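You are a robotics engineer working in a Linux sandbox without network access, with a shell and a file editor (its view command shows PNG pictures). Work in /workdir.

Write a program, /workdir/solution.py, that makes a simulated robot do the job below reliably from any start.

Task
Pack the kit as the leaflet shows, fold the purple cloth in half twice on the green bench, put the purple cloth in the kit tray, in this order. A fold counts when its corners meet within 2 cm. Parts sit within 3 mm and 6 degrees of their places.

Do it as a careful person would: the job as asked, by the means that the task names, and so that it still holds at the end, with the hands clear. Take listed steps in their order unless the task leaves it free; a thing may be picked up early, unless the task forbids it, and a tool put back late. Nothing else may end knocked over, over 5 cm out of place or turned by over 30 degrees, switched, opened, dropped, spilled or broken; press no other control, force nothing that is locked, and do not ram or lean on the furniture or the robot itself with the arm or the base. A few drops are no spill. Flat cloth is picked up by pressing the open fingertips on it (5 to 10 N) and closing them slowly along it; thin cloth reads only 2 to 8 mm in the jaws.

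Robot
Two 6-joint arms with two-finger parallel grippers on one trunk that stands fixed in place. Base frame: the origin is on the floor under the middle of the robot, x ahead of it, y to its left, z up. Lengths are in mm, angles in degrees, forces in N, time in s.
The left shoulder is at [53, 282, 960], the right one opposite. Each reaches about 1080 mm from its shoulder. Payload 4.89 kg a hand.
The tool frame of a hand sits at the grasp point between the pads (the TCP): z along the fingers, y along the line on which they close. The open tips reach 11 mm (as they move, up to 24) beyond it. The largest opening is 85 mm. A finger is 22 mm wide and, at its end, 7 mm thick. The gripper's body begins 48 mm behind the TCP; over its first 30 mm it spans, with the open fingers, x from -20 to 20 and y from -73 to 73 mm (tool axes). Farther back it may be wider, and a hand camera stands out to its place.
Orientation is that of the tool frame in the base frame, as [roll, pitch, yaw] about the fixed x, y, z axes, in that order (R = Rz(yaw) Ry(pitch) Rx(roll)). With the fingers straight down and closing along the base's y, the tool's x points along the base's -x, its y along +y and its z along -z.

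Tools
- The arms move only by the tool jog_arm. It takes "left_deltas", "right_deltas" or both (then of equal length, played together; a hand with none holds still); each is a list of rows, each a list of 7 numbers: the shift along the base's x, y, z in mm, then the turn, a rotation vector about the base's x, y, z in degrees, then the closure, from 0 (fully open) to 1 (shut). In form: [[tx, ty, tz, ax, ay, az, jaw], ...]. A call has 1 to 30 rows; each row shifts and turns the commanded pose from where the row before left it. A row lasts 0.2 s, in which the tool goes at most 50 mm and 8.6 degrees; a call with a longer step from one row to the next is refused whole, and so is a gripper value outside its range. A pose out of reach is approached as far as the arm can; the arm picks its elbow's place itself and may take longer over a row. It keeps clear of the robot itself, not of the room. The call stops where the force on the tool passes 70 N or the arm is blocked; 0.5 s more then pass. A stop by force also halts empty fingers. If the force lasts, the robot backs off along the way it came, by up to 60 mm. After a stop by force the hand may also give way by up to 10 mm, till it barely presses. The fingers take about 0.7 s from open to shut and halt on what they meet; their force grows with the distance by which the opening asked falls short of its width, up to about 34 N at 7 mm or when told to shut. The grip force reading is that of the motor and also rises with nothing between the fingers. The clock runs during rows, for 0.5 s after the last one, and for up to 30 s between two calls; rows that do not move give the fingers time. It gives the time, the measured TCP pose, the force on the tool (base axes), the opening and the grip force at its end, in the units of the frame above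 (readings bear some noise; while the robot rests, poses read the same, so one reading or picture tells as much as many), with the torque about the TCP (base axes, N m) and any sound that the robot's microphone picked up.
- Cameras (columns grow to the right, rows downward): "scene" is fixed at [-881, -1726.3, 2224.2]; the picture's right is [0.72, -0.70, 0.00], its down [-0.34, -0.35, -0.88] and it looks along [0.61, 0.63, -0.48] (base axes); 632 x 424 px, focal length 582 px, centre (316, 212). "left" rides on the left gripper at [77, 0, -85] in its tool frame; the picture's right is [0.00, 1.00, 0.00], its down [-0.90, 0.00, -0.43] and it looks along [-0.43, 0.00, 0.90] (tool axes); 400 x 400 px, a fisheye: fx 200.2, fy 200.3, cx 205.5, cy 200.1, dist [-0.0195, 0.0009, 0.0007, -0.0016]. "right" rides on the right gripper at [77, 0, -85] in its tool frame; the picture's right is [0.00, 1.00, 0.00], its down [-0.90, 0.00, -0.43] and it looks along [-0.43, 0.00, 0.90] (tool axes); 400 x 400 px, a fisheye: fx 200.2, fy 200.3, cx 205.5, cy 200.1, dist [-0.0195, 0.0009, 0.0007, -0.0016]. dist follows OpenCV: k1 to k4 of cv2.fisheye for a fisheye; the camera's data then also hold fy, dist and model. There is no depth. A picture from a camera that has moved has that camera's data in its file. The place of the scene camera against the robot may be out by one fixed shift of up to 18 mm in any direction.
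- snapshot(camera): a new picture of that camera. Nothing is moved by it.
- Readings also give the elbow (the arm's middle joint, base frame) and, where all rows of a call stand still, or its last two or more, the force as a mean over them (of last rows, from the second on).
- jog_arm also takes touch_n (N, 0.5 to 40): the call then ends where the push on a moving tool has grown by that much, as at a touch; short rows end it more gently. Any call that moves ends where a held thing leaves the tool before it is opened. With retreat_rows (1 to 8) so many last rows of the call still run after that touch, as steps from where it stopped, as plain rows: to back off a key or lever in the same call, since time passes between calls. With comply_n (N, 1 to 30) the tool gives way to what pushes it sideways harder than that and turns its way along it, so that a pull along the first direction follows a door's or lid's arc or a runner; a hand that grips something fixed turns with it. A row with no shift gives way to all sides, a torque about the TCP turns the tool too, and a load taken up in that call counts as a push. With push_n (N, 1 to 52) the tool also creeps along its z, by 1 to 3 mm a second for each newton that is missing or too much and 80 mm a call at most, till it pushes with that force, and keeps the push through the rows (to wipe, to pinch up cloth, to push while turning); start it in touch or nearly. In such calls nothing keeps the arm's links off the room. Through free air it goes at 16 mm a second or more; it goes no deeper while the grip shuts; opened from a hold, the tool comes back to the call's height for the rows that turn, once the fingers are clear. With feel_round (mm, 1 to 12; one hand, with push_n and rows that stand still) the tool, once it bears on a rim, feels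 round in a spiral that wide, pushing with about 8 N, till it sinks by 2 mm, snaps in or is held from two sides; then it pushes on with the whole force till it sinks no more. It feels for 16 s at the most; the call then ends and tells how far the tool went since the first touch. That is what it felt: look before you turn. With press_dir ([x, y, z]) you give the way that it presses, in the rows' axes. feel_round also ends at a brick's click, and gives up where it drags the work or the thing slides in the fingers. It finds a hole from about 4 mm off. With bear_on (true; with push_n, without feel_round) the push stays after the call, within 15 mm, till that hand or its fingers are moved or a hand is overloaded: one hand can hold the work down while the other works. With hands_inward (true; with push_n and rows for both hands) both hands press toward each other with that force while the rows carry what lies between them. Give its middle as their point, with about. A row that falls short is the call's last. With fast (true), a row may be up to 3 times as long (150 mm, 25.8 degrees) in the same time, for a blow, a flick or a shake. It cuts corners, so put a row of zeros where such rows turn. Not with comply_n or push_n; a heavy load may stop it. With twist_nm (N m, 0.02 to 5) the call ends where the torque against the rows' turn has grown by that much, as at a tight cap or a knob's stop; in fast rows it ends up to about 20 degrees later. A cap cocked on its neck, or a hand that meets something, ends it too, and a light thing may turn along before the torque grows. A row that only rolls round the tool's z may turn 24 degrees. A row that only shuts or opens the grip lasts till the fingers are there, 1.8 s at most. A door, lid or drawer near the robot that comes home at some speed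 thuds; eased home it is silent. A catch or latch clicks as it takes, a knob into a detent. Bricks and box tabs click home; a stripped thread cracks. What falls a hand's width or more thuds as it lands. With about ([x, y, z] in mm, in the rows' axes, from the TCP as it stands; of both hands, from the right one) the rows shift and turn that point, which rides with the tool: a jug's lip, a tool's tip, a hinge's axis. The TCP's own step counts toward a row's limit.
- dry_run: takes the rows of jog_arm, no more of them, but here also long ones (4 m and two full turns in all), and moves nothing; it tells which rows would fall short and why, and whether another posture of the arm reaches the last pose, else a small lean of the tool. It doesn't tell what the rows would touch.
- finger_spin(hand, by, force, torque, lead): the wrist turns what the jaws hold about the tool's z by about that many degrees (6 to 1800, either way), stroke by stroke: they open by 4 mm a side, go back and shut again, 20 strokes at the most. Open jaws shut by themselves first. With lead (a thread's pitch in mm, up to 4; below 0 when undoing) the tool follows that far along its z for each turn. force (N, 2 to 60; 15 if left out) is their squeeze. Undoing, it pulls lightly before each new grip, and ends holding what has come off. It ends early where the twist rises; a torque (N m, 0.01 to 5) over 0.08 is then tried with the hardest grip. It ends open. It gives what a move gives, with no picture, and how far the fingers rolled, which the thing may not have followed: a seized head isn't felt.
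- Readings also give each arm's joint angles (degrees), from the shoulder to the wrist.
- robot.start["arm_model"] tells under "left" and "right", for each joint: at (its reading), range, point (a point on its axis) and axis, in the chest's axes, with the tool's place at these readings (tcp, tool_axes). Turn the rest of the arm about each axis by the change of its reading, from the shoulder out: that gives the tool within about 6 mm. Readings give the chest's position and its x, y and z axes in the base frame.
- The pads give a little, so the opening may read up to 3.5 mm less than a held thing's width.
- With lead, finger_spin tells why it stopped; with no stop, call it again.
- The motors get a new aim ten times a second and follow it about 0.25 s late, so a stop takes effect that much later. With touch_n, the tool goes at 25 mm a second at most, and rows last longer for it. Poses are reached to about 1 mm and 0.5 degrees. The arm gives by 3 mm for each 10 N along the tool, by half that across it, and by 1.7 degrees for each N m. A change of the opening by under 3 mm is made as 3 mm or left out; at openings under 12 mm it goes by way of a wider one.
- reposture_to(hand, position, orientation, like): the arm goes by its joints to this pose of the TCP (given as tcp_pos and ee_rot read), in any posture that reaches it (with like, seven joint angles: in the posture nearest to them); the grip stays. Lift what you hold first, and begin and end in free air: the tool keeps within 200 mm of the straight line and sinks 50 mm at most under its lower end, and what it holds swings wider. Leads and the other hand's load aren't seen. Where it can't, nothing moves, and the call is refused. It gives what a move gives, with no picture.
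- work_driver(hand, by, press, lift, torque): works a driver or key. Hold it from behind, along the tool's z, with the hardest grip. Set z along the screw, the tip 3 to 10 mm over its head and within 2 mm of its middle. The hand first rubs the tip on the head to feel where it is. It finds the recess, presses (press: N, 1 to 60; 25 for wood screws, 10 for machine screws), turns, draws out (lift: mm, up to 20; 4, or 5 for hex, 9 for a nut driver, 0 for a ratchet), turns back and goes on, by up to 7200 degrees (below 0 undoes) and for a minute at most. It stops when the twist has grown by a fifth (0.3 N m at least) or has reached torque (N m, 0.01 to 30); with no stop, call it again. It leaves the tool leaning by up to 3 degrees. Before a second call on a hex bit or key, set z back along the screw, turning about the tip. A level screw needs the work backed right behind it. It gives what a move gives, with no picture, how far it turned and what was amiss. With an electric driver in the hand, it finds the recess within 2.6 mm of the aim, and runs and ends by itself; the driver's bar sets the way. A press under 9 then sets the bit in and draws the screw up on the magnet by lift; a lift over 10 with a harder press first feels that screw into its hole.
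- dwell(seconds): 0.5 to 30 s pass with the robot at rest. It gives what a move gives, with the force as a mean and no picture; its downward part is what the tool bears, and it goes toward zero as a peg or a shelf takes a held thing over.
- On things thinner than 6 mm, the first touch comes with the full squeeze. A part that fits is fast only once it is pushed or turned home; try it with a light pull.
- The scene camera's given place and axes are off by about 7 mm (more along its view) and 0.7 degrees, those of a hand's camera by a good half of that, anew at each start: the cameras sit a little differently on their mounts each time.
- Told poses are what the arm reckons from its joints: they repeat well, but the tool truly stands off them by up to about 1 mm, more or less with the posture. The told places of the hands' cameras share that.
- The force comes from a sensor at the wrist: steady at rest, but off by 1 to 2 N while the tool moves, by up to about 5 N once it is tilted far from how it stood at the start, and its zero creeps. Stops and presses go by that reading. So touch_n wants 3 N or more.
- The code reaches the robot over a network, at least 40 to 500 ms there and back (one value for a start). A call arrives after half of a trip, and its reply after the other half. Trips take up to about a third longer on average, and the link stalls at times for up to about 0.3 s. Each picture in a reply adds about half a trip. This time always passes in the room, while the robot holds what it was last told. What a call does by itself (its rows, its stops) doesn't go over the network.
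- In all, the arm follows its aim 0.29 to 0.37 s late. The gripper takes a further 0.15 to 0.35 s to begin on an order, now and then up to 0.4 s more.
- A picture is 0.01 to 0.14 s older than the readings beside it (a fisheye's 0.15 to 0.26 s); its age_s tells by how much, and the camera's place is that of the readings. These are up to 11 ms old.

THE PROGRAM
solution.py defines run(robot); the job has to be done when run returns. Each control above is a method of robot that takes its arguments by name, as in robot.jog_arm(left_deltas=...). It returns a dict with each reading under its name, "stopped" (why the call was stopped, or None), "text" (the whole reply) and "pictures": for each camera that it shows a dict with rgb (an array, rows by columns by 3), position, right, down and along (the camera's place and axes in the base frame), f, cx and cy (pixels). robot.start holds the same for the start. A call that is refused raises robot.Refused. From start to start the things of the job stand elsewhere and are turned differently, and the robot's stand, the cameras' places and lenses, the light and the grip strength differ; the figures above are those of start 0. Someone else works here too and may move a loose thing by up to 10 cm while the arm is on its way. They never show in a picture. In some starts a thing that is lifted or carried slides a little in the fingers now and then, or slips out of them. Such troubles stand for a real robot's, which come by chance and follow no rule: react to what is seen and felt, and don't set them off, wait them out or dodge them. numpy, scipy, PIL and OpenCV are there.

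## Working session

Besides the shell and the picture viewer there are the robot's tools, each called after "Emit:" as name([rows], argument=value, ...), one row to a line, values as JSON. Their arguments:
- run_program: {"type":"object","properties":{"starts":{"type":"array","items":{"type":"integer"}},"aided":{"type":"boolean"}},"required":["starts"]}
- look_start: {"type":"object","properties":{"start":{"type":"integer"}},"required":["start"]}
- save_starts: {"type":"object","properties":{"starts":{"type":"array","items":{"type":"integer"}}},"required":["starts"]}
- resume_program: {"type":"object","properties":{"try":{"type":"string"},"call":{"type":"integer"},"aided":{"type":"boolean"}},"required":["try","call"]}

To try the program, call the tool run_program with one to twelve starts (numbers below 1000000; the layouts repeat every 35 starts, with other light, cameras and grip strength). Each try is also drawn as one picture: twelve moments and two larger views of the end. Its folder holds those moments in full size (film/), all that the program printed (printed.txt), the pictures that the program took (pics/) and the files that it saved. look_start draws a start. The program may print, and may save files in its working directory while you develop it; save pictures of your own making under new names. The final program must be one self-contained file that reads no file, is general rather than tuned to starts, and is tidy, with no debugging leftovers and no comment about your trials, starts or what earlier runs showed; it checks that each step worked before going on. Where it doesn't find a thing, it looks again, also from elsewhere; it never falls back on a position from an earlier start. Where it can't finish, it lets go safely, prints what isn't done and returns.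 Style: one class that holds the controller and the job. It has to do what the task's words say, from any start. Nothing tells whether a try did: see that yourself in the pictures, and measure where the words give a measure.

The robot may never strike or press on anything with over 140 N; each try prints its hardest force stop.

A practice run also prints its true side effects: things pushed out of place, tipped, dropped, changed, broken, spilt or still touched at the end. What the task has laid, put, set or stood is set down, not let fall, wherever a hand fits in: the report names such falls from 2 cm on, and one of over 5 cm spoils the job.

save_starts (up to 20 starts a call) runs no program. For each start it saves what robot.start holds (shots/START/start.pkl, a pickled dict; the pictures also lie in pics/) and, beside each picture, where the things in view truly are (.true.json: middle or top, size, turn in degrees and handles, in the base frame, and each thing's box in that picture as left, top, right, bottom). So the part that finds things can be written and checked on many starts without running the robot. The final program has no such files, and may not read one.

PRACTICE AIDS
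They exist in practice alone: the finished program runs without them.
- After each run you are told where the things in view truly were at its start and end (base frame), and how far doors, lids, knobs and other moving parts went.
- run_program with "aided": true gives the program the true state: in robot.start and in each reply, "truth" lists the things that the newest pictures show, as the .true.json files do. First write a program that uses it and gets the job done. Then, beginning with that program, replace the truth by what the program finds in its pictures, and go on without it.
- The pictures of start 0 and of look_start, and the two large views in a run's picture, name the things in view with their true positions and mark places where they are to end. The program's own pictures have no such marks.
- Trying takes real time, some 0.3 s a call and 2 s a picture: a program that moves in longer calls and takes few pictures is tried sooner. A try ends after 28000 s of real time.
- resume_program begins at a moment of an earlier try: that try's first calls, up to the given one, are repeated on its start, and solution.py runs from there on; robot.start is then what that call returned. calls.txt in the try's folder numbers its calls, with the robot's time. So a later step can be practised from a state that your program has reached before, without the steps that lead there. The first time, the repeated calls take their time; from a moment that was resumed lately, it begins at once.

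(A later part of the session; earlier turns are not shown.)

Emit:
run_program(starts=[0,3,6,10,14,21,22,25], aided=true)

```text
start 0: the program ran to its end; ended at 181 s after 75 calls; force stops 0; side effects: none; picture: runs/049_start0/film.png
truly, at the start (base frame, mm): kit tray middle [782.0, 114.0, 769.0], turned -85.0 degrees; short black spool middle [793.0, -98.0, 766.0], turned 95.0 degrees; short red spool middle [838.0, -203.0, 766.0], turned -81.0 degrees; short teal spool middle [898.0, -148.0, 766.0], turned 91.0 degrees; short purple spool middle [854.0, -48.0, 766.0], turned 89.0 degrees; short white spool middle [606.0, -250.0, 766.0], turned 70.0 degrees; yellow bead tube middle [650.0, -166.0, 768.0], turned -62.0 degrees; pink bead tube middle [778.0, -299.0, 768.0], turned 33.0 degrees; blue bead tube middle [736.0, -190.0, 768.0], turned -5.0 degrees; orange bead tube middle [874.0, -300.0, 768.0], turned 96.0 degrees; green bead tube middle [889.0, -236.0, 768.0], turned 24.0 degrees; purple cloth middle [805.0, 388.0, 741.0], its own corners [[689.0, 545.0, 741.0], [650.0, 287.0, 741.0], [910.0, 244.0, 741.0], [950.0, 498.0, 741.0]], 100% lying open; green bench top [875.0, 310.0, 740.0], turned -90.0 degrees; kit tray top [724.0, 109.0, 745.0], turned -85.0 degrees
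truly, at the end (base frame, mm): kit tray middle [782.0, 114.0, 769.0], turned -85.0 degrees; short black spool middle [793.0, -98.0, 766.0], turned 95.0 degrees; short red spool middle [838.0, -203.0, 766.0], turned -81.0 degrees; short teal spool middle [898.0, -148.0, 766.0], turned 91.0 degrees; short purple spool middle [854.0, -48.0, 766.0], turned 89.0 degrees; short white spool middle [606.0, -250.0, 766.0], turned 70.0 degrees; yellow bead tube middle [650.0, -166.0, 768.0], turned -62.0 degrees; pink bead tube middle [778.0, -299.0, 768.0], turned 33.0 degrees; blue bead tube middle [736.0, -190.0, 768.0], turned -5.0 degrees; orange bead tube middle [874.0, -300.0, 768.0], turned 96.0 degrees; green bead tube middle [889.0, -236.0, 768.0], turned 24.0 degrees; purple cloth middle [625.0, 394.0, 738.0], its own corners [[686.0, 465.0, 741.0], [677.0, 455.0, 741.0], [675.0, 455.0, 741.0], [690.0, 442.0, 741.0]], 23% lying open; green bench top [875.0, 310.0, 740.0], turned -90.0 degrees; kit tray top [724.0, 109.0, 745.0], turned -85.0 degrees; class kit leaflet middle [1053.0, -50.0, 873.0], turned -90.0 degrees
{'short': 16, 'dy': 24} f1 [7, 4] [-1, 1]   f2 26 a [6, -4, -5, 4] l [9, 3, 4, -17] 0.27
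  LIP 28 42 -1 28 15 20 60 64 len 120 edge 23 90 gap 0.0 [-2, -2, -2] got 23
   hang 23 x [4, -5, -7, 8] y [11, 1, 1, -12] z [0, 0, 0, 0] at [0, 42, -194]
   laid3 23 a [4, -5, -7, 8] l [11, 1, 1, -12] 0.23
   f3 23 a [4, -5, -7, 8] l [11, 1, 1, -12] 0.23
   in tray [-74, 293] [-12, 348] x [-131, -7] 763.0

start 3: the program ran to its end; ended at 174 s after 75 calls; force stops 0; side effects: none; picture: runs/049_start3/film.png
truly, at the start (base frame, mm): kit tray middle [780.0, 107.0, 769.0], turned -92.0 degrees; short black spool middle [815.0, -190.0, 766.0], turned 113.0 degrees; short red spool middle [784.0, -66.0, 766.0], turned 127.0 degrees; short teal spool middle [698.0, -227.0, 766.0], turned -17.0 degrees; short purple spool middle [847.0, -83.0, 766.0], turned 129.0 degrees; short white spool middle [766.0, -130.0, 766.0], turned -72.0 degrees; yellow bead tube middle [904.0, -166.0, 768.0], turned 63.0 degrees; pink bead tube middle [843.0, -263.0, 768.0], turned -50.0 degrees; blue bead tube middle [669.0, -52.0, 768.0], turned 122.0 degrees; orange bead tube middle [636.0, -245.0, 768.0], turned -24.0 degrees; green bead tube middle [847.0, -136.0, 768.0], turned 96.0 degrees; purple cloth middle [833.0, 392.0, 741.0], its own corners [[661.0, 483.0, 741.0], [736.0, 234.0, 741.0], [990.0, 305.0, 741.0], [916.0, 553.0, 741.0]], 100% lying open; green bench top [875.0, 310.0, 740.0], turned -90.0 degrees; kit tray top [721.0, 109.0, 745.0], turned -92.0 degrees
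truly, at the end (base frame, mm): kit tray middle [780.0, 107.0, 769.0], turned -92.0 degrees; short black spool middle [815.0, -190.0, 766.0], turned 113.0 degrees; short red spool middle [784.0, -66.0, 766.0], turned 127.0 degrees; short teal spool middle [698.0, -227.0, 766.0], turned -17.0 degrees; short purple spool middle [847.0, -83.0, 766.0], turned 129.0 degrees; short white spool middle [766.0, -130.0, 766.0], turned -72.0 degrees; yellow bead tube middle [904.0, -166.0, 768.0], turned 63.0 degrees; pink bead tube middle [843.0, -263.0, 768.0], turned -50.0 degrees; blue bead tube middle [669.0, -52.0, 768.0], turned 122.0 degrees; orange bead tube middle [636.0, -245.0, 768.0], turned -24.0 degrees; green bead tube middle [847.0, -136.0, 768.0], turned 96.0 degrees; purple cloth middle [725.0, 109.0, 754.0], its own corners [[794.0, 65.0, 757.0], [777.0, 52.0, 746.0], [760.0, 21.0, 746.0], [769.0, 65.0, 763.0]], 28% lying open; green bench top [875.0, 310.0, 740.0], turned -90.0 degrees; kit tray top [721.0, 109.0, 745.0], turned -92.0 degrees; class kit leaflet middle [1053.0, -50.0, 873.0], turned -90.0 degrees
{'short': 16, 'dy': 24} f1 [6, 7] [-3, 5]   f2 17 a [4, -4, -2, 0] l [9, -1, 0, -8] 0.27
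  LIP 35 60 1 28 15 20 60 64 len 120 edge 22 86 gap 2.5 [-1, 1, 0] got 22
   hang 70 x [24, -16, -10, 2] y [7, 4, -7, -5] z [27, -21, -33, 28] at [4, 47, -131]
   laid3 56 a [18, 2, -15, -6] l [14, 1, -30, 15] z [16, 4, 5, 22] 0.28
   f3 57 a [19, 2, -15, -6] l [14, 1, -30, 14] z [16, 5, 5, 22] 0.28
   in tray [4, 0] [56, -56] x [-56, 65] 777.0

start 6: the program ran to its end; ended at 164 s after 75 calls; force stops 0; side effects: none; picture: runs/049_start6/film.png
truly, at the start (base frame, mm): kit tray middle [830.0, 59.0, 769.0], turned -89.0 degrees; short black spool middle [931.0, -146.0, 766.0], turned 156.0 degrees; short red spool middle [837.0, -202.0, 766.0], turned 90.0 degrees; short teal spool middle [833.0, -123.0, 766.0], turned -69.0 degrees; short purple spool middle [706.0, -272.0, 766.0], turned 120.0 degrees; short white spool middle [929.0, -294.0, 766.0], turned -123.0 degrees; yellow bead tube middle [694.0, -192.0, 768.0], turned 175.0 degrees; pink bead tube middle [945.0, -220.0, 768.0], turned -1.0 degrees; blue bead tube middle [753.0, -367.0, 768.0], turned 132.0 degrees; orange bead tube middle [704.0, -147.0, 768.0], turned 87.0 degrees; green bead tube middle [764.0, -269.0, 768.0], turned -136.0 degrees; purple cloth middle [851.0, 364.0, 741.0], its own corners [[701.0, 489.0, 741.0], [724.0, 231.0, 741.0], [986.0, 245.0, 741.0], [966.0, 504.0, 741.0]], 100% lying open; green bench top [925.0, 260.0, 740.0], turned -90.0 degrees; kit tray top [771.0, 58.0, 745.0], turned -89.0 degrees
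truly, at the end (base frame, mm): kit tray middle [830.0, 59.0, 769.0], turned -89.0 degrees; short black spool middle [931.0, -146.0, 766.0], turned 156.0 degrees; short red spool middle [837.0, -202.0, 766.0], turned 90.0 degrees; short teal spool middle [833.0, -123.0, 766.0], turned -69.0 degrees; short purple spool middle [706.0, -272.0, 766.0], turned 120.0 degrees; short white spool middle [929.0, -294.0, 766.0], turned -123.0 degrees; yellow bead tube middle [694.0, -192.0, 768.0], turned 175.0 degrees; pink bead tube middle [945.0, -220.0, 768.0], turned -1.0 degrees; blue bead tube middle [753.0, -367.0, 768.0], turned 132.0 degrees; orange bead tube middle [704.0, -147.0, 768.0], turned 87.0 degrees; green bead tube middle [764.0, -269.0, 768.0], turned -136.0 degrees; purple cloth middle [673.0, 345.0, 739.0], its own corners [[734.0, 410.0, 742.0], [725.0, 411.0, 741.0], [734.0, 407.0, 741.0], [711.0, 403.0, 744.0]], 24% lying open; green bench top [925.0, 260.0, 740.0], turned -90.0 degrees; kit tray top [771.0, 58.0, 745.0], turned -89.0 degrees; class kit leaflet middle [1103.0, -100.0, 873.0], turned -90.0 degrees
{'short': 16, 'dy': 24} f1 [5, 15] [1, 14]   f2 19 a [7, -3, 6, -10] l [1, 5, 1, -7] z [4, 0, 0, 7] 0.26
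  LIP 28 42 1 28 15 20 60 64 len 116 edge 24 84 gap 0.0 [0, -1, 0] got 24
   hang 24 x [8, -1, 8, -15] y [2, 3, -1, -5] z [0, -1, -1, 2] at [-6, 42, -193]
   laid3 24 a [8, -1, 8, -15] l [2, 3, -1, -5] 0.24
   f3 24 a [8, -1, 8, -15] l [2, 3, -1, -5] 0.24
   in tray [-93, 289] [-39, 350] x [-152, -28] 754.0

start 10: the program ran to its end; ended at 173 s after 75 calls; force stops 0; side effects: none; picture: runs/049_start10/film.png
truly, at the start (base frame, mm): kit tray middle [791.0, 38.0, 769.0], turned -93.0 degrees; short black spool middle [895.0, -338.0, 766.0], turned 108.0 degrees; short red spool middle [867.0, -175.0, 766.0], turned 143.0 degrees; short teal spool middle [695.0, -344.0, 766.0], turned 77.0 degrees; short purple spool middle [648.0, -268.0, 766.0], turned 132.0 degrees; short white spool middle [841.0, -240.0, 766.0], turned 33.0 degrees; yellow bead tube middle [751.0, -342.0, 768.0], turned 59.0 degrees; pink bead tube middle [799.0, -136.0, 768.0], turned 101.0 degrees; blue bead tube middle [728.0, -138.0, 768.0], turned -158.0 degrees; orange bead tube middle [622.0, -151.0, 768.0], turned 170.0 degrees; green bead tube middle [780.0, -206.0, 768.0], turned 111.0 degrees; purple cloth middle [824.0, 363.0, 741.0], its own corners [[697.0, 511.0, 741.0], [677.0, 252.0, 741.0], [939.0, 225.0, 741.0], [960.0, 484.0, 741.0]], 100% lying open; green bench top [875.0, 260.0, 740.0], turned -90.0 degrees; kit tray top [732.0, 41.0, 745.0], turned -93.0 degrees
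truly, at the end (base frame, mm): kit tray middle [791.0, 38.0, 769.0], turned -93.0 degrees; short black spool middle [895.0, -338.0, 766.0], turned 108.0 degrees; short red spool middle [867.0, -175.0, 766.0], turned 143.0 degrees; short teal spool middle [695.0, -344.0, 766.0], turned 77.0 degrees; short purple spool middle [648.0, -268.0, 766.0], turned 132.0 degrees; short white spool middle [841.0, -240.0, 766.0], turned 33.0 degrees; yellow bead tube middle [751.0, -342.0, 768.0], turned 59.0 degrees; pink bead tube middle [799.0, -136.0, 768.0], turned 101.0 degrees; blue bead tube middle [728.0, -138.0, 768.0], turned -158.0 degrees; orange bead tube middle [622.0, -151.0, 768.0], turned 170.0 degrees; green bead tube middle [780.0, -206.0, 768.0], turned 111.0 degrees; purple cloth middle [619.0, 346.0, 736.0], its own corners [[684.0, 408.0, 741.0], [673.0, 404.0, 741.0], [674.0, 401.0, 742.0], [683.0, 392.0, 742.0]], 22% lying open; green bench top [875.0, 260.0, 740.0], turned -90.0 degrees; kit tray top [732.0, 41.0, 745.0], turned -93.0 degrees; class kit leaflet middle [1053.0, -100.0, 873.0], turned -90.0 degrees
{'short': 16, 'dy': 24} f1 [4, 5] [5, 3]   f2 17 a [8, -2, -1, -6] l [5, 2, -1, -5] z [6, 0, 0, 8] 0.25
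  LIP 35 42 1 28 15 20 60 64 len 119 edge 16 87 gap 0.0 [0, -3, 3] got 16
   hang 16 x [6, -6, -4, 4] y [7, 3, 0, -9] z [0, 0, 0, 0] at [-4, 42, -194]
   laid3 16 a [6, -6, -4, 4] l [7, 3, 0, -9] 0.22
   f3 16 a [6, -6, -4, 4] l [7, 3, 0, -9] 0.22
   in tray [-129, 299] [-72, 357] x [-172, -67] 760.0

start 14: the program ran to its end; ended at 162 s after 75 calls; force stops 0; side effects: none; picture: runs/049_start14/film.png
truly, at the start (base frame, mm): kit tray middle [772.0, 44.0, 769.0], turned -100.0 degrees; short black spool middle [847.0, -203.0, 766.0], turned 176.0 degrees; short red spool middle [694.0, -265.0, 766.0], turned 50.0 degrees; short teal spool middle [904.0, -302.0, 766.0], turned -45.0 degrees; short purple spool middle [842.0, -143.0, 766.0], turned -133.0 degrees; short white spool middle [654.0, -327.0, 766.0], turned 8.0 degrees; yellow bead tube middle [749.0, -264.0, 768.0], turned 109.0 degrees; pink bead tube middle [798.0, -281.0, 768.0], turned -26.0 degrees; blue bead tube middle [760.0, -161.0, 768.0], turned -152.0 degrees; orange bead tube middle [675.0, -194.0, 768.0], turned 180.0 degrees; green bead tube middle [748.0, -218.0, 768.0], turned -75.0 degrees; purple cloth middle [783.0, 332.0, 741.0], its own corners [[637.0, 463.0, 741.0], [650.0, 203.0, 741.0], [914.0, 210.0, 741.0], [902.0, 470.0, 741.0]], 100% lying open; green bench top [875.0, 260.0, 740.0], turned -90.0 degrees; kit tray top [714.0, 54.0, 745.0], turned -100.0 degrees
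truly, at the end (base frame, mm): kit tray middle [792.0, 111.0, 769.0], turned -100.0 degrees; short black spool middle [847.0, -203.0, 766.0], turned 176.0 degrees; short red spool middle [694.0, -265.0, 766.0], turned 50.0 degrees; short teal spool middle [904.0, -302.0, 766.0], turned -45.0 degrees; short purple spool middle [842.0, -143.0, 766.0], turned -133.0 degrees; short white spool middle [654.0, -327.0, 766.0], turned 8.0 degrees; yellow bead tube middle [749.0, -264.0, 768.0], turned 109.0 degrees; pink bead tube middle [798.0, -281.0, 768.0], turned -26.0 degrees; blue bead tube middle [760.0, -161.0, 768.0], turned -152.0 degrees; orange bead tube middle [675.0, -194.0, 768.0], turned 180.0 degrees; green bead tube middle [748.0, -218.0, 768.0], turned -75.0 degrees; purple cloth middle [610.0, 370.0, 732.0], its own corners [[662.0, 442.0, 741.0], [663.0, 428.0, 741.0], [665.0, 427.0, 741.0], [660.0, 428.0, 743.0]], 22% lying open; green bench top [875.0, 260.0, 740.0], turned -90.0 degrees; kit tray top [733.0, 121.0, 745.0], turned -100.0 degrees; class kit leaflet middle [1053.0, -100.0, 873.0], turned -90.0 degrees
{'short': 16, 'dy': 24} f1 [4, 7] [4, 6]   f2 15 a [4, 0, 3, -8] l [6, -2, -4, -2] 0.26
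  LIP 35 42 1 28 0 20 60 64 len 116 edge 15 70 gap 0.0 [-2, 0, 1] got 15
   hang 15 x [0, 0, 2, -2] y [11, -3, -4, -3] z [0, 0, 0, 2] at [-20, 42, -194]
   laid3 15 a [0, 0, 2, -2] l [11, -3, -4, -3] 0.22
   f3 15 a [0, 0, 2, -2] l [11, -3, -4, -3] 0.22
   in tray [-157, 293] [-116, 363] x [-199, -90] 761.0

start 21: the program ran to its end; ended at 193 s after 75 calls; force stops 0; side effects: none; picture: runs/049_start21/film.png
truly, at the start (base frame, mm): kit tray middle [772.0, 56.0, 769.0], turned -94.0 degrees; short black spool middle [687.0, -272.0, 766.0], turned 71.0 degrees; short red spool middle [807.0, -346.0, 766.0], turned 11.0 degrees; short teal spool middle [834.0, -208.0, 766.0], turned 9.0 degrees; short purple spool middle [638.0, -180.0, 766.0], turned 80.0 degrees; short white spool middle [645.0, -344.0, 766.0], turned -116.0 degrees; yellow bead tube middle [753.0, -266.0, 768.0], turned -42.0 degrees; pink bead tube middle [795.0, -103.0, 768.0], turned -164.0 degrees; blue bead tube middle [888.0, -270.0, 768.0], turned 97.0 degrees; orange bead tube middle [848.0, -114.0, 768.0], turned 116.0 degrees; green bead tube middle [749.0, -113.0, 768.0], turned 20.0 degrees; purple cloth middle [789.0, 372.0, 741.0], its own corners [[635.0, 491.0, 741.0], [666.0, 233.0, 741.0], [929.0, 259.0, 741.0], [898.0, 516.0, 741.0]], 100% lying open; green bench top [875.0, 260.0, 740.0], turned -90.0 degrees; kit tray top [713.0, 61.0, 745.0], turned -94.0 degrees
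truly, at the end (base frame, mm): kit tray middle [741.0, 59.0, 769.0], turned -94.0 degrees; short black spool middle [687.0, -272.0, 766.0], turned 71.0 degrees; short red spool middle [807.0, -346.0, 766.0], turned 11.0 degrees; short teal spool middle [834.0, -208.0, 766.0], turned 9.0 degrees; short purple spool middle [638.0, -180.0, 766.0], turned 80.0 degrees; short white spool middle [645.0, -344.0, 766.0], turned -116.0 degrees; yellow bead tube middle [753.0, -266.0, 768.0], turned -42.0 degrees; pink bead tube middle [795.0, -103.0, 768.0], turned -164.0 degrees; blue bead tube middle [888.0, -270.0, 768.0], turned 97.0 degrees; orange bead tube middle [848.0, -114.0, 768.0], turned 116.0 degrees; green bead tube middle [749.0, -113.0, 768.0], turned 20.0 degrees; purple cloth middle [677.0, 70.0, 758.0], its own corners [[762.0, 52.0, 746.0], [721.0, 130.0, 746.0], [624.0, 175.0, 760.0], [646.0, 78.0, 746.0]], 27% lying open; green bench top [875.0, 260.0, 740.0], turned -90.0 degrees; kit tray top [683.0, 64.0, 745.0], turned -94.0 degrees; class kit leaflet middle [1053.0, -100.0, 873.0], turned -90.0 degrees
{'short': 16, 'dy': 24} f1 [1, 7] [4, 5]   f2 13 a [3, 0, 3, -5] l [5, 2, -3, -5] 0.27
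  LIP 28 60 -1 28 15 20 60 64 len 123 edge 14 96 gap 9.4 [-4, 0, -3] got 15
   hang 145 x [10, -39, -11, 41] y [56, 17, -60, -12] z [42, 6, -43, -6] at [17, -7, -151]
   laid3 185 a [74, 33, -64, -42] l [-56, 20, 67, -30] z [5, 5, 19, 5] 0.26
   f3 185 a [74, 33, -64, -42] l [-57, 21, 66, -31] z [5, 5, 19, 5] 0.27
   in tray [-6, 6] [2, 45] x [-76, 65] 783.0

start 22: the program ran to its end; ended at 161 s after 75 calls; force stops 0; side effects: work cloth on the floor; picture: runs/049_start22/film.png
truly, at the start (base frame, mm): kit tray middle [789.0, 42.0, 769.0], turned -92.0 degrees; short black spool middle [701.0, -171.0, 766.0], turned -118.0 degrees; short red spool middle [790.0, -185.0, 766.0], turned -44.0 degrees; short teal spool middle [885.0, -313.0, 766.0], turned 133.0 degrees; short purple spool middle [740.0, -249.0, 766.0], turned 4.0 degrees; short white spool middle [827.0, -249.0, 766.0], turned 83.0 degrees; yellow bead tube middle [772.0, -314.0, 768.0], turned -156.0 degrees; pink bead tube middle [708.0, -324.0, 768.0], turned -134.0 degrees; blue bead tube middle [913.0, -121.0, 768.0], turned 41.0 degrees; orange bead tube middle [800.0, -116.0, 768.0], turned -177.0 degrees; green bead tube middle [888.0, -185.0, 768.0], turned -43.0 degrees; purple cloth middle [814.0, 339.0, 741.0], its own corners [[677.0, 478.0, 741.0], [675.0, 218.0, 741.0], [938.0, 209.0, 741.0], [942.0, 468.0, 741.0]], 100% lying open; green bench top [875.0, 260.0, 740.0], turned -90.0 degrees; kit tray top [730.0, 44.0, 745.0], turned -92.0 degrees
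truly, at the end (base frame, mm): kit tray middle [789.0, 42.0, 769.0], turned -92.0 degrees; short black spool middle [701.0, -171.0, 766.0], turned -118.0 degrees; short red spool middle [790.0, -185.0, 766.0], turned -44.0 degrees; short teal spool middle [885.0, -313.0, 766.0], turned 133.0 degrees; short purple spool middle [740.0, -249.0, 766.0], turned 4.0 degrees; short white spool middle [827.0, -249.0, 766.0], turned 83.0 degrees; yellow bead tube middle [772.0, -314.0, 768.0], turned -156.0 degrees; pink bead tube middle [708.0, -324.0, 768.0], turned -134.0 degrees; blue bead tube middle [913.0, -121.0, 768.0], turned 41.0 degrees; orange bead tube middle [800.0, -116.0, 768.0], turned -177.0 degrees; green bead tube middle [888.0, -185.0, 768.0], turned -43.0 degrees; purple cloth middle [633.0, 368.0, 7.0], its own corners [[567.0, 470.0, 1.0], [601.0, 321.0, 1.0], [604.0, 321.0, 1.0], [557.0, 468.0, 1.0]], 35% lying open; green bench top [875.0, 260.0, 740.0], turned -90.0 degrees; kit tray top [730.0, 44.0, 745.0], turned -92.0 degrees; class kit leaflet middle [1053.0, -100.0, 873.0], turned -90.0 degrees
{'short': 16, 'dy': 24} f1 [4, 10] [11, 8]   f2 14 a [9, -5, 0, -4] l [2, 2, -2, -2] 0.27
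  LIP 35 28 1 28 15 20 60 64 len 119 edge 175 -7 gap 0.0 [-6, 1, 2] got 154
   hang 154 x [-15, 19, 22, -25] y [75, -74, -74, 73] z [0, 0, 0, 0] at [-100, 38, -934]
   laid3 154 a [-15, 19, 22, -25] l [75, -74, -74, 73] z [-740, -740, -740, -740] 0.35
   f3 154 a [-15, 19, 22, -25] l [75, -74, -74, 73] z [-740, -740, -740, -740] 0.35
   in tray [-108, 320] [-160, 346] x [-214, -46] 29.0

start 25: the program ran to its end; ended at 215 s after 75 calls; force stops 0; side effects: none; picture: runs/049_start25/film.png
truly, at the start (base frame, mm): kit tray middle [821.0, 39.0, 769.0], turned -92.0 degrees; short black spool middle [845.0, -254.0, 766.0], turned 76.0 degrees; short red spool middle [821.0, -130.0, 766.0], turned 60.0 degrees; short teal spool middle [925.0, -278.0, 766.0], turned 150.0 degrees; short purple spool middle [829.0, -193.0, 766.0], turned -101.0 degrees; short white spool middle [766.0, -347.0, 766.0], turned -102.0 degrees; yellow bead tube middle [710.0, -299.0, 768.0], turned 76.0 degrees; pink bead tube middle [741.0, -187.0, 768.0], turned 136.0 degrees; blue bead tube middle [758.0, -289.0, 768.0], turned 88.0 degrees; orange bead tube middle [758.0, -125.0, 768.0], turned -109.0 degrees; green bead tube middle [838.0, -311.0, 768.0], turned 94.0 degrees; purple cloth middle [806.0, 372.0, 741.0], its own corners [[666.0, 508.0, 741.0], [669.0, 247.0, 741.0], [933.0, 244.0, 741.0], [931.0, 503.0, 741.0]], 100% lying open; green bench top [925.0, 260.0, 740.0], turned -90.0 degrees; kit tray top [762.0, 41.0, 745.0], turned -92.0 degrees
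truly, at the end (base frame, mm): kit tray middle [821.0, 39.0, 769.0], turned -92.0 degrees; short black spool middle [845.0, -254.0, 766.0], turned 76.0 degrees; short red spool middle [821.0, -130.0, 766.0], turned 60.0 degrees; short teal spool middle [925.0, -278.0, 766.0], turned 150.0 degrees; short purple spool middle [829.0, -193.0, 766.0], turned -101.0 degrees; short white spool middle [766.0, -347.0, 766.0], turned -102.0 degrees; yellow bead tube middle [710.0, -299.0, 768.0], turned 76.0 degrees; pink bead tube middle [741.0, -187.0, 768.0], turned 136.0 degrees; blue bead tube middle [758.0, -289.0, 768.0], turned 88.0 degrees; orange bead tube middle [758.0, -125.0, 768.0], turned -109.0 degrees; green bead tube middle [838.0, -311.0, 768.0], turned 94.0 degrees; purple cloth middle [769.0, 48.0, 750.0], its own corners [[842.0, 15.0, 764.0], [817.0, -9.0, 746.0], [815.0, -38.0, 746.0], [814.0, -8.0, 752.0]], 30% lying open; green bench top [925.0, 260.0, 740.0], turned -90.0 degrees; kit tray top [762.0, 41.0, 745.0], turned -92.0 degrees; class kit leaflet middle [1087.0, -81.0, 873.0], turned -89.0 degrees
{'short': 16, 'dy': 24} f1 [2, 7] [5, 6]   f2 16 a [2, 0, 2, -4] l [8, 2, -3, -7] 0.27
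  LIP 28 60 1 28 15 20 60 64 len 124 edge 18 94 gap 8.6 [0, -1, 1] got 19
   hang 86 x [41, -27, -20, 5] y [0, 1, -5, 3] z [33, -17, -28, 12] at [10, 46, -116]
   laid3 62 a [19, -5, -6, -8] l [25, 0, -28, 2] z [24, 4, 5, 11] 0.29
   f3 62 a [20, -5, -7, -8] l [25, 1, -28, 2] z [23, 5, 5, 11] 0.3
   in tray [7, 7] [62, -49] x [-61, 78] 771.0
```

```bash
cd /workdir; for r in 044 045 046; do echo == $r; grep -h -A5 -B1 "TRAY" runs/${r}_*/printed.txt | grep -v "^--" | cut -c1-150 | head -70; done
```

```text
== 044
== 045
== 046
0 {'short': 20, 'dy': 28, 'sq': 6} f1 [6, 6] [6, 4]   f2 18 D [3, 5, 4, -11] T [-3, 6, 0, -3] 0.27
  TRAY 28 85 8 30 6 5 gap 4.0   hang 20 D [4, 6, 0, -10] T [-4, 2, 6, -4] z [265, 249, 266, 259] 0.16
   down 20 D [4, 5, 1, -11] T [-4, 2, 6, -4] z [28, 11, 28, 21] 0.2
   f3 19 D [4, 4, 3, -11] T [0, 4, 1, -5] z [17, 5, 10, 13] 0.23
   in tray [7, -3] [61, 56] x [-42, 79] 778.0
1 {} f1 [-5, 11] [3, 11]   f2 28 D [1, -7, 7, -1] T [13, -12, -1, 0] z [0, 9, 3, 0] 0.3
  TRAY 20 70 8 30 6 5 gap 5.5   hang 28 D [-1, -5, 8, -3] T [0, 1, -1, 0] z [245, 270, 246, 248] 0.15
   down 28 D [-1, -5, 9, -3] T [1, 1, -2, 1] z [9, 33, 9, 10] 0.18
   f3 18 D [-1, -1, 9, -7] T [9, -6, -5, 2] z [10, 14, 5, 6] 0.2
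   in tray [7, 0] [65, -51] x [-59, 68] 782.0
0 {'short': 20, 'dy': 28} f1 [5, 5] [4, 3]   f2 16 D [2, 5, 4, -11] T [5, 1, -3, -3] 0.26
  TRAY 20 70 8 30 6 5 gap 3.3   hang 20 D [5, 1, 5, -11] T [0, 0, 2, -2] z [276, 262, 259, 264] 0.14
   down 20 D [5, 1, 4, -11] T [0, 0, 2, -2] z [38, 25, 21, 27] 0.19
   f3 19 D [8, -2, 2, -8] T [-3, 2, 6, -6] z [27, 15, 12, 17] 0.21
   in tray [5, -4] [60, 52] x [-56, 67] 779.0
1 {'short': 18, 'dy': 25} f1 [5, 8] [5, 5]   f2 25 D [3, -9, 11, -5] T [6, -7, -2, 3] z [0, 16, 1, 1] 0.28
  TRAY 20 70 14 30 6 5 gap 8.3   hang 248 D [18, -31, -5, 19] T [2, -10, -1, 9] z [47, 274, 268, 32] 0.13
   down 79 D [-25, 11, 43, -28] T [-6, -9, -4, 20] z [4, 40, 31, 6] 0.27
   f3 79 D [-30, 19, 44, -33] T [-6, -16, 2, 20] z [5, 34, 14, 6] 0.28
   in tray [-6, 20] [42, -23] x [-72, 81] 782.0
1 {'short': 18, 'dy': 25, 'zr': 45} f1 [2, 7] [5, 6]   f2 20 D [2, 0, 2, -5] T [7, -13, 1, 5] 0.27
  TRAY 20 70 8 30 6 5 gap 5.8   hang 24 D [-2, 2, 6, -6] T [-2, 2, 2, -2] z [245, 268, 255, 251] 0.16
   down 21 D [-3, 4, 6, -7] T [-2, 1, 3, -2] z [7, 27, 18, 13] 0.2
   f3 20 D [-4, 6, 8, -10] T [0, -8, 3, 4] z [5, 10, 7, 6] 0.23
   in tray [8, 7] [62, -51] x [-40, 69] 781.0
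1 {} f1 [4, 8] [2, 8]   f2 18 D [0, -1, 9, -9] T [7, -8, -1, 2] z [0, 7, 1, 1] 0.29
  TRAY 24 85 8 30 6 5 gap 3.9   hang 18 D [0, 4, 6, -9] T [4, 0, -7, 2] z [249, 264, 252, 256] 0.15
   down 18 D [0, 5, 5, -10] T [4, 1, -7, 2] z [10, 25, 13, 17] 0.19
   f3 21 D [-2, 6, 7, -11] T [-2, 1, 0, 1] z [8, 17, 5, 14] 0.22
   in tray [5, 9] [58, -53] x [-51, 74] 783.0
0 {'short': 20, 'dy': 28} f1 [2, 6] [4, 4]   f2 11 D [3, 0, 3, -5] T [6, -5, -5, 3] 0.28
  TRAY 34 85 8 30 6 5 gap 3.9   hang 20 D [3, 3, 1, -8] T [-4, -1, 9, -4] z [281, 261, 267, 271] 0.16
   down 20 D [3, 3, 2, -8] T [-4, -1, 9, -4] z [43, 23, 29, 34] 0.2
   f3 17 D [5, -1, 3, -6] T [3, -2, 3, -5] z [34, 20, 17, 27] 0.22
   in tray [6, -8] [51, 53] x [-46, 64] 787.0
1 {'short': 18, 'dy': 25, 'wd': [4, 24, 6]} f1 [7, 5] [0, 0]   f2 18 D [9, -5, -4, 1] T [1, -2, -1, 2] z [0, 11, 6, 1] 0.26
  TRAY 28 85 8 30 6 5 gap 4.0   hang 20 D [8, -3, -3, -2] T [-3, 2, 1, 0] z [251, 266, 266, 261] 0.16
   down 19 D [8, -3, -3, -2] T [-2, 2, 0, 0] z [13, 28, 28, 23] 0.18
   f3 22 D [5, 2, -3, -4] T [-9, 9, 4, -4] z [5, 18, 5, 9] 0.22
   in tray [6, 4] [65, -48] x [-61, 62] 779.0
1 {'short': 18, 'dy': 25} f1 [2, 7] [5, 5]   f2 18 D [8, -3, -5, 0] T [1, 1, 0, -2] z [0, 13, 13, 1] 0.26
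  TRAY 20 70 8 30 6 5 gap 4.3   hang 21 D [8, -3, -4, 0] T [-2, 0, 1, 1] z [263, 278, 268, 257] 0.15
   down 21 D [7, -3, -5, 0] T [-2, 1, 0, 0] z [26, 41, 31, 20] 0.19
   f3 29 D [9, 0, -4, -5] T [-7, 6, 5, -4] z [11, 35, 15, 13] 0.21
   in tray [0, 3] [63, -45] x [-63, 64] 781.0
1 {'short': 18, 'dy': 25} f1 [4, 8] [5, 7]   f2 16 D [8, -5, -3, 0] T [2, -3, 3, -2] z [0, 9, 1, 1] 0.27
  TRAY 24 85 8 30 6 5 gap 8.4   hang 27 D [9, -10, 0, 1] T [-7, -1, 5, 3] z [263, 280, 256, 265] 0.16
   down 27 D [8, -10, 1, 1] T [-7, -2, 5, 4] z [25, 42, 18, 26] 0.21
   f3 26 D [5, -1, -2, -2] T [-12, 1, 12, -1] z [6, 21, 13, 12] 0.22
   in tray [4, 5] [58, -57] x [-58, 61] 775.0
0 {'short': 20, 'dy': 28, 'wd': [4, 24, 6]} f1 [7, 4] [-6, 3]   f2 13 D [6, -2, 0, -4] T [3, 1, 2, -5] 0.27
  TRAY 24 85 14 30 6 5 gap 5.1   hang 33 D [7, -5, 2, -4] T [-1, 0, 1, 0] z [279, 249, 267, 261] 0.16
   down 33 D [8, -5, 2, -4] T [-1, 0, 1, 0] z [45, 15, 32, 26] 0.2
   f3 32 D [12, -9, -1, -2] T [12, -10, -2, 0] z [17, 5, 7, 9] 0.23
   in tray [14, -14] [69, 44] x [-46, 81] 778.0
1 {'short': 18, 'dy': 25, 'sq': 6} f1 [5, 9] [6, 7]   f2 21 D [1, 2, 5, -8] T [6, -14, 6, 2] 0.28
  TRAY 20 70 8 30 6 5 gap 4.1   hang 25 D [-2, 4, 8, -10] T [1, -2, 0, 1] z [248, 270, 264, 250] 0.14
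   down 25 D [-2, 4, 9, -11] T [0, -2, 1, 1] z [11, 33, 26, 13] 0.2
   f3 21 D [-3, 5, 8, -10] T [-6, -1, 8, -1] z [4, 16, 13, 6] 0.23
   in tray [2, 2] [64, -46] x [-67, 75] 782.0
```

```bash
cd /workdir; cat build.sh; cat src/p0_head.py src/p1_move.py src/p2_see.py src/p3_plan.py
```

```text
#!/bin/bash
cd /workdir; cat src/p[0-9]*.py > solution.py; for f in "$@"; do cat $f >> solution.py; done; python -m py_compile solution.py && wc -l solution.py
"""Packs the sewing kit as its leaflet shows, folds the cloth twice and lays it in the tray."""
from dataclasses import dataclass
from itertools import combinations

import cv2
import numpy as np
from scipy import ndimage
from scipy.optimize import least_squares, linear_sum_assignment
from scipy.spatial.transform import Rotation

HANDS = ("left", "right")
UP = np.array([0.0, 0.0, 1.0])
CAMERA = np.array([77.0, 0.0, -85.0])       # a hand's camera in its tool frame

# Sizes of the things, in mm. In the tray's frame u runs along the rack, to the right as the
# leaflet draws it, and v from the cloth's compartment toward the rack.
BENCH = 740.0
TRAY_HALF = np.array([112.0, 145.0])
TRAY_RIM, RACK_TOP, PEG_TOP, TRAY_FLOOR = BENCH + 38, BENCH + 24, BENCH + 58, BENCH + 5
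HOLE_RADIUS = 11.75
SLOTS_U = 42.0 * np.arange(-2, 3)
COMPARTMENT_V, COMPARTMENT_HALF = -59.0, np.array([106.0, 80.0])
KINDS = {
    "spool": dict(radius=17.0, height=52.0, row_v=111.5, bite=8.0, seat=RACK_TOP),
    "tube": dict(radius=12.0, height=56.0, row_v=50.0, bite=5.0, seat=TRAY_FLOOR),
}
LEAFLET_LEAN = 28.0
CARRY = BENCH + 86      # the level of a carried part's foot: over everything on the bench
PAD_SPOTS = ((0, 7), (0, 13), (4, 17))      # where on a pad to take a part: across it, along it
JAW_PLAY = 3.0          # between each open finger and a part


class Failure(Exception):
    """A step could not be done."""


@dataclass
class View:
    """A hand camera's picture, with the place and the axes (as rows) that it was taken from."""
    rgb: np.ndarray
    origin: np.ndarray
    axes: np.ndarray
    lens: dict


@dataclass(eq=False)
class Part:
    """A spool or a tube: where it stands, on which level, and the slot that it belongs in."""
    kind: str
    colour: np.ndarray
    xy: np.ndarray
    foot: float = BENCH
    slot: int = -1
    seated: bool = False

    @property
    def radius(self):
        return KINDS[self.kind]["radius"]

    @property
    def height(self):
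        return KINDS[self.kind]["height"]

    @property
    def top(self):
        return self.foot + self.height


def unit(v):
    return np.asarray(v, float) / np.linalg.norm(v)


def at(xy, z):
    """Points of the plan, raised to the height z."""
    xy = np.asarray(xy, float)[..., :2]
    return np.concatenate([xy, np.broadcast_to(z, xy.shape[:-1])[..., None]], -1)


def heading(degrees):
    a = np.radians(degrees)
    return np.stack([np.cos(a), np.sin(a)], -1)


def bearing(v):
    return float(np.degrees(np.arctan2(v[1], v[0])))


def turn(axis, degrees):
    return Rotation.from_rotvec(np.asarray(axis, float) * degrees, degrees=True).as_matrix()


def attitude(toward, lean, flipped=False):
    """Tool axes for fingers that lean toward a bearing and close across it.

    The camera is below the leaning hand, or on top of it when flipped.
    """
    down = np.diag([1.0, -1.0, -1.0]) if flipped else np.diag([-1.0, 1.0, -1.0])
    return turn(UP, toward) @ turn([0, -1, 0], lean) @ down


def chroma(rgb):
    """Red and blue against green, as log ratios: the colour apart from the light's strength."""
    log = np.log(np.maximum(rgb, 0) + 10.0)
    return log[..., [0, 2]] - log[..., 1:2]


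def warmth(rgb):
    return chroma(rgb) @ np.float32([1, -1])


def yellowness(rgb):
    return np.maximum(np.minimum(rgb[..., 0], rgb[..., 1]) - rgb[..., 2], 0)


class KitPacker:
    """The controller of the two arms and the job that they do."""

    def __init__(self, robot):
        self.robot = robot
        self.reading = robot.start
        self.gap = {hand: 85.0 for hand in HANDS}
        self.mount = {hand: np.zeros(6) for hand in HANDS}
        self.parts = []
        self.tray_middle = self.tray_axes = self.leaflet_foot = None

    # ------------------------------------------------------------------ moving

    def pose(self, hand):
        axes = Rotation.from_euler("xyz", self.reading[hand + "_ee_rot"], degrees=True).as_matrix()
        return np.array(self.reading[hand + "_tcp_pos"], float), axes

    def play(self, *legs, step=45.0, twist=8.0, **options):
        """Moves through the legs and tells whether the hands got to the end of them.

        A leg maps hands to (position, axes, gap), where None keeps what is; under "rows" it may
        name the least number of rows that it lasts.
        """
        hands = [hand for hand in HANDS if any(hand in leg for leg in legs)]
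        now = {hand: (*self.pose(hand), self.gap[hand]) for hand in hands}
        rows = {hand: [] for hand in hands}
        for leg in legs:
            count, changes = leg.get("rows", 1), {}
            for hand in hands:
                old = now[hand]
                new = now[hand] = [o if n is None else n for o, n in zip(old, leg.get(hand, old))]
                shift = np.asarray(new[0], float) - old[0]
                swing = Rotation.from_matrix(new[1] @ old[1].T).as_rotvec(degrees=True)
                count = int(np.ceil(max(count, np.linalg.norm(shift) / step, np.linalg.norm(swing) / twist)))
                changes[hand] = np.r_[shift, swing], old[2], new[2]
            for hand, (change, old_gap, new_gap) in changes.items():
                for gap in np.linspace(old_gap, new_gap, count + 1)[1:]:
                    rows[hand].append([*(change / count).tolist(), float(np.clip(1 - gap / 85, 0, 1))])
        for hand in hands:
            self.gap[hand] = now[hand][2]
        for first in range(0, len(rows[hands[0]]), 30):
            deltas = {hand + "_deltas": rows[hand][first:first + 30] for hand in hands}
            self.reading = self.robot.jog_arm(**deltas, **options)
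            if self.reading["stopped"] or any("out of reach" in key for key in self.reading):
                return False
        return True

    def go(self, hand, position=None, axes=None, gap=None, rows=1, **options):
        return self.play({hand: (position, axes, gap), "rows": rows}, **options)

    def settle(self, hand, position, axes):
        """Takes out what is left of a move's error."""
        for _ in range(3):
            here, turned = self.pose(hand)
            if (np.linalg.norm(here - position) < 0.3
                    and Rotation.from_matrix(turned @ axes.T).magnitude() < np.radians(0.2)):
                break
            self.go(hand, position, axes, rows=2)

    def look(self, hand):
        self.reading = self.robot.dwell(seconds=0.5)        # a picture lags, so come to rest first
        return self.as_view(hand, self.robot.snapshot(camera=hand)["pictures"][hand])

    def look_from(self, hand, place, axes):
        """Brings the hand's camera to a place, or as near to it as the arm gets, and looks."""
        self.go(hand, np.asarray(place, float) - axes @ CAMERA, axes)
        return self.look(hand)

    @staticmethod
    def in_reach(hand, position, axes):
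        """Whether the arm gets to the pose without being stretched out or wound up at the wrist."""
        side = 1 if hand == "left" else -1
        wrist = position - 241.8 * axes[:, 2] - [60, 420 * side, 960]
        across = np.hypot(*wrist[:2])
        if across < 250:
            return False
        forward = at(heading(bearing(wrist) + side * np.degrees(np.arcsin(133.7 / across))), 0)
        link = unit(np.cross(axes[:, 2], np.cross(UP, forward)))
        forearm = wrist - 100 * link
        roll = np.degrees(np.arctan2(axes[:, 1] @ link, -axes[:, 0] @ link))
        return bool(np.hypot(forearm @ forward, forearm[2]) < 803 and -120 < roll < 170)

    # ------------------------------------------------------------------ seeing

    def as_view(self, hand, picture):
        """The picture with the camera's place corrected by the mount's measured error."""
        axes = np.array([picture[k] for k in ("right", "down", "along")], float)
        origin, axes = self.remount(np.array(picture["position"], float), axes, self.mount[hand])
        return View(np.asarray(picture["rgb"], np.float32), origin, axes, picture)

    @staticmethod
    def remount(origin, axes, error):
        return origin + error[:3] @ axes, turn(error[3:], 1) @ axes

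    @staticmethod
    def sample(view, points):
        """The colours in which a two-dimensional array of points in the room appears."""
        q = (points - view.origin) @ view.axes.T
        off_axis = np.hypot(q[..., 0], q[..., 1]) + 1e-9
        angle = np.arctan2(off_axis, q[..., 2])
        lens = view.lens
        spread = angle * np.polyval([*lens["dist"][::-1], 1.0], angle ** 2) / off_axis
        cols = (lens["cx"] + lens["f"] * spread * q[..., 0]).astype(np.float32)
        rows = (lens["cy"] + lens["fy"] * spread * q[..., 1]).astype(np.float32)
        return cv2.remap(view.rgb, cols, rows, cv2.INTER_CUBIC)

    def plan_view(self, view, z, middle, half, step=1.0):
        """The picture laid out on the level z, and the x and y of each of its pixels."""
        span = np.arange(-half, half + step, step)
        grid = np.stack(np.meshgrid(span, span, indexing="ij"), -1) + middle[:2]
        return self.sample(view, at(grid, z)), grid

    @staticmethod
    def ring_mean(image, inner, outer):
        span = np.arange(-int(outer) - 1, int(outer) + 2)
        r = np.hypot(span[:, None], span)
        kernel = np.clip(np.minimum(r - inner, outer - r) + 0.5, 0, 1).astype(np.float32)
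        return cv2.filter2D(image, -1, kernel / kernel.sum())

    @staticmethod
    def peaks(score, least, grid, most=14):
        found = np.argwhere((score == ndimage.maximum_filter(score, 21)) & (score > least))
        found = found[np.argsort(-score[tuple(found.T)])][:most]
        return [grid[tuple(k)] for k in found]

    def ring_colour(self, view, xy, z, radii):
        points = xy + np.asarray(radii, float)[:, None, None] * heading(np.arange(0, 360, 15))
        return np.median(self.sample(view, at(points, z)).reshape(-1, 3), 0)

    def fit_circle(self, view, kind, xy, z):
        """The middle of a hole or of a part's top near xy, from its edges; None if there is none."""
        xy = np.array(xy[:2], float)
        start = xy.copy()
        offsets = np.arange(-6, 6.01, 0.25)
        edges = {"hole": [(HOLE_RADIUS, 1)], "tube": [(11.8, 1)], "spool": [(8.9, -1), (14.0, 1)]}[kind]
        faint = {"hole": 0.1, "tube": 2.0, "spool": 0.4}[kind]
        for window in (4.0, 2.5, 1.5, 1.2):
            spokes = heading(np.arange(0, 360, 7.5))
            if kind == "tube":      # toward the camera the cap's side hides the edge of its top
                away = (xy - view.origin[:2]) / (view.origin[2] - z)
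                spokes = spokes[spokes @ away > -0.03]
                own = self.ring_colour(view, xy, z, [2, 4, 6])
            misses, strengths = [], []
            for radius, sign in edges:
                rgb = self.sample(view, at(xy + spokes[:, None] * (radius + offsets)[:, None], z))
                if kind == "tube":
                    level = np.linalg.norm(rgb - own, axis=-1)
                    level += 60 * np.linalg.norm(chroma(rgb) - chroma(own), axis=-1)
                else:
                    level = yellowness(rgb) if kind == "spool" else np.sqrt(np.maximum(rgb.sum(-1), 1))
                slope = np.maximum(sign * ndimage.gaussian_filter1d(level, 1.5, order=1), 0)
                weight = (slope * np.exp(-0.5 * (offsets / window) ** 2)) ** 4 + 1e-12
                misses.append(weight @ offsets / weight.sum(1))
                strengths.append(weight.max(1) ** 0.25)
            misses, strengths = np.concatenate(misses), np.concatenate(strengths)
            terms = np.c_[np.tile(spokes, (len(edges), 1)), np.repeat(np.eye(len(edges)), len(spokes), 0)]
            clear = np.minimum(strengths / min(np.median(strengths), 3 * faint), 1)
            weight = clear
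            for _ in range(6):
                normal = terms.T @ (terms * weight[:, None]) + np.diag([0.1, 0.1] + [4.0] * len(edges))
                fit = np.linalg.solve(normal, terms.T @ (weight * misses))
                left = misses - terms @ fit
                weight = clear / (1 + (left / 0.4) ** 2)
            xy += fit[:2]
        on_circle = np.mean((np.abs(left) < 0.7) & (clear > 0.3))
        self.dbg = (on_circle, fit[2:], np.median(strengths))
        if (on_circle < 0.65 or np.abs(fit[2:]).max() > 1.3 or np.median(strengths) < faint
                or np.linalg.norm(xy - start) > 9):
            return None
        return xy

    def find_holes(self, view, middle, half):
        image, grid = self.plan_view(view, RACK_TOP, middle, half)
        light = np.log(np.maximum(image.mean(-1), 0) + 10)
        around = self.ring_mean(light, 13.5, 16.5)
        uneven = np.sqrt(np.maximum(self.ring_mean(light ** 2, 13.5, 16.5) - around ** 2, 0))
        score = around - self.ring_mean(light, -1, 10) - 1.5 * uneven
        fits = [self.fit_circle(view, "hole", xy, RACK_TOP) for xy in self.peaks(score, 0.25, grid)]
        return [xy for xy in fits if xy is not None]

    def find_tops(self, view, kind, foot, middle, half):
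        """The parts of one kind that stand upright on the level foot, as (xy, colour)."""
        z = foot + KINDS[kind]["height"]
        image, grid = self.plan_view(view, z, middle, half)
        if kind == "spool":
            span = np.arange(-16, 17)
            r = np.hypot(span[:, None], span)
            rings = np.exp(-0.5 * ((r - 7.3) / 1.8) ** 2) + 0.7 * np.exp(-0.5 * ((r - 15.2) / 1.5) ** 2)
            rings = np.where(r < 16.5, rings - rings[r < 16.5].mean(), 0).astype(np.float32)
            yellow = yellowness(image)
            spread = self.ring_mean(yellow ** 2, -1, 16.5) - self.ring_mean(yellow, -1, 16.5) ** 2
            score = cv2.filter2D(yellow, -1, rings / np.sqrt((rings ** 2).sum() * (r < 16.5).sum()))
            guesses = self.peaks(score / np.sqrt(np.maximum(spread, 0) + 9), 0.35, grid)
        else:
            tint = chroma(image)
            inside = self.ring_mean(tint, -1, 9.5)
            uneven = np.sqrt(np.maximum(self.ring_mean(tint ** 2, -1, 9.5) - inside ** 2, 0).sum(-1))
            contrast = np.linalg.norm(inside - self.ring_mean(tint, 13, 17), axis=-1)
            guesses = self.peaks(contrast - 1.5 * uneven, 0.12, grid, 24)
        tops = []
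        for guess in guesses:
            xy = self.fit_circle(view, kind, guess, z)
            if xy is None or any(np.linalg.norm(xy - other) < 15 for other, _ in tops):
                continue
            colour = self.top_colour(view, kind, xy, z)
            if colour is not None:
                tops.append((xy, colour))
        return tops

    def top_colour(self, view, kind, xy, z):
        """The tint of a part's top and, for a spool, its lightness against its own yellow ring."""
        if kind == "tube":
            rgb = self.ring_colour(view, xy, z, [2, 5, 8])
            return np.r_[chroma(rgb), 0.0] if np.linalg.norm(chroma(rgb)) > 0.45 else None
        rgb = self.ring_colour(view, xy, z, [11, 12])
        ring = self.ring_colour(view, xy, z, [7, 8])
        return np.r_[chroma(rgb), np.log((rgb.mean() + 10) / (ring.mean() + 10))]

    # ------------------------------------------------------------------ planning grasps

    def on_tray(self, u, v):
        return self.tray_middle + np.stack(np.broadcast_arrays(u, v), -1) @ self.tray_axes

    def slot_place(self, kind, slot):
        return self.on_tray(SLOTS_U[slot], KINDS[kind]["row_v"])

    @staticmethod
    def hand_shape(gap):
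        """Points on the outside of a hand, in its tool frame."""
        half = gap / 2
        blocks = [  # half width, inner and outer side, from and to along the fingers
            (11, half, half + 7, -15, 22), (14, half + 5, half + 22, -30, -18), (18, half, half + 30, -48, -32),
            (20, 0, max(half + 30, 62), -78, -48), (42, 0, 45, -160, -80), (60, 0, 60, -290, -170)]
        points = [[x, side * y, z] for width, inner, outer, back, front in blocks for side in (-1, 1)
                  for x in (-width, 0, width) for y in (inner, outer) for z in np.linspace(back, front, 5)]
        return np.array(points + [CAMERA + 22 * side * d for d in np.eye(3) for side in (-1, 1)])

    def clearance(self, part, xy, points):
        """The room between points of a hand and everything but the part, which is to stand at xy."""
        posts = [(*other.xy, other.radius, other.top) for other in self.parts if other is not part]
        posts += [(*peg, 5, PEG_TOP) for peg in self.slot_place("spool", np.arange(5))
                  if np.linalg.norm(peg - xy) > 10]
        posts = np.array(posts)[:, None]
        low = points[points[:, 2] < CARRY + 10]
        by_posts = np.maximum(np.linalg.norm(low[:, :2] - posts[..., :2], axis=-1) - posts[..., 2],
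                              low[:, 2] - posts[..., 3])
        outside = (np.abs((low[:, :2] - self.tray_middle) @ self.tray_axes.T) - TRAY_HALF).max(1)
        by_walls = np.maximum(np.maximum(outside, -outside - 6), low[:, 2] - TRAY_RIM)
        leaflet = self.leaflet_foot - 8 + (points[:, 2] - BENCH) * np.tan(np.radians(LEAFLET_LEAN))
        return float(min(by_posts.min(), by_walls.min(), (leaflet - points[:, 0]).min()))

    def best_approach(self, hand, part, xy, top, lean, grip):
        """The most room that a hand can have with the part's top at a place, and its axes for that."""
        flipped = hand == "right"
        shape = self.hand_shape(2 * part.radius + 2 * JAW_PLAY)
        best = (-np.inf, None)
        for toward in range(10, 131, 5) if flipped else range(-120, 31, 5):
            axes = attitude(toward, lean, flipped)
            tcp = at(xy, top) - axes @ grip
            if self.in_reach(hand, tcp, axes) and self.in_reach(hand, tcp + 80 * UP, axes):
                room = self.clearance(part, xy, tcp + shape @ axes.T)
                room = min(room, 6) + 0.05 * min(room, 20) - 0.004 * abs(abs(toward) - 65)
                if room > best[0]:
                    best = (room, axes)
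        return best

    def plan_transfer(self, hand, part, xy, foot):
        """How to take the part and stand it at xy: the tool's axes at either end, which have one
        lean so that the part stays upright, and the place of the part's top in the tool frame."""
        best = (1.0, None)
        flipped = hand == "right"
        for lean in range(15, 51, 5) if flipped else (5, 15, 25):
            up = attitude(0, lean, flipped)[2]
            for rank, (across, along) in enumerate(PAD_SPOTS):
                grip = np.array([across if flipped else -across, 0, along]) + KINDS[part.kind]["bite"] * up
                room_to, put = self.best_approach(hand, part, xy, foot + part.height, lean, grip)
                if room_to > best[0]:
                    room_from, take = self.best_approach(hand, part, part.xy, part.top, lean, grip)
                    worth = min(room_from, room_to) - 0.03 * abs(lean - 35) - 0.7 * rank
                    if worth > best[0]:
                        best = (worth, (take, put, grip))
                        self.dbg = min(room_from, room_to), rank
        return best[1]
```

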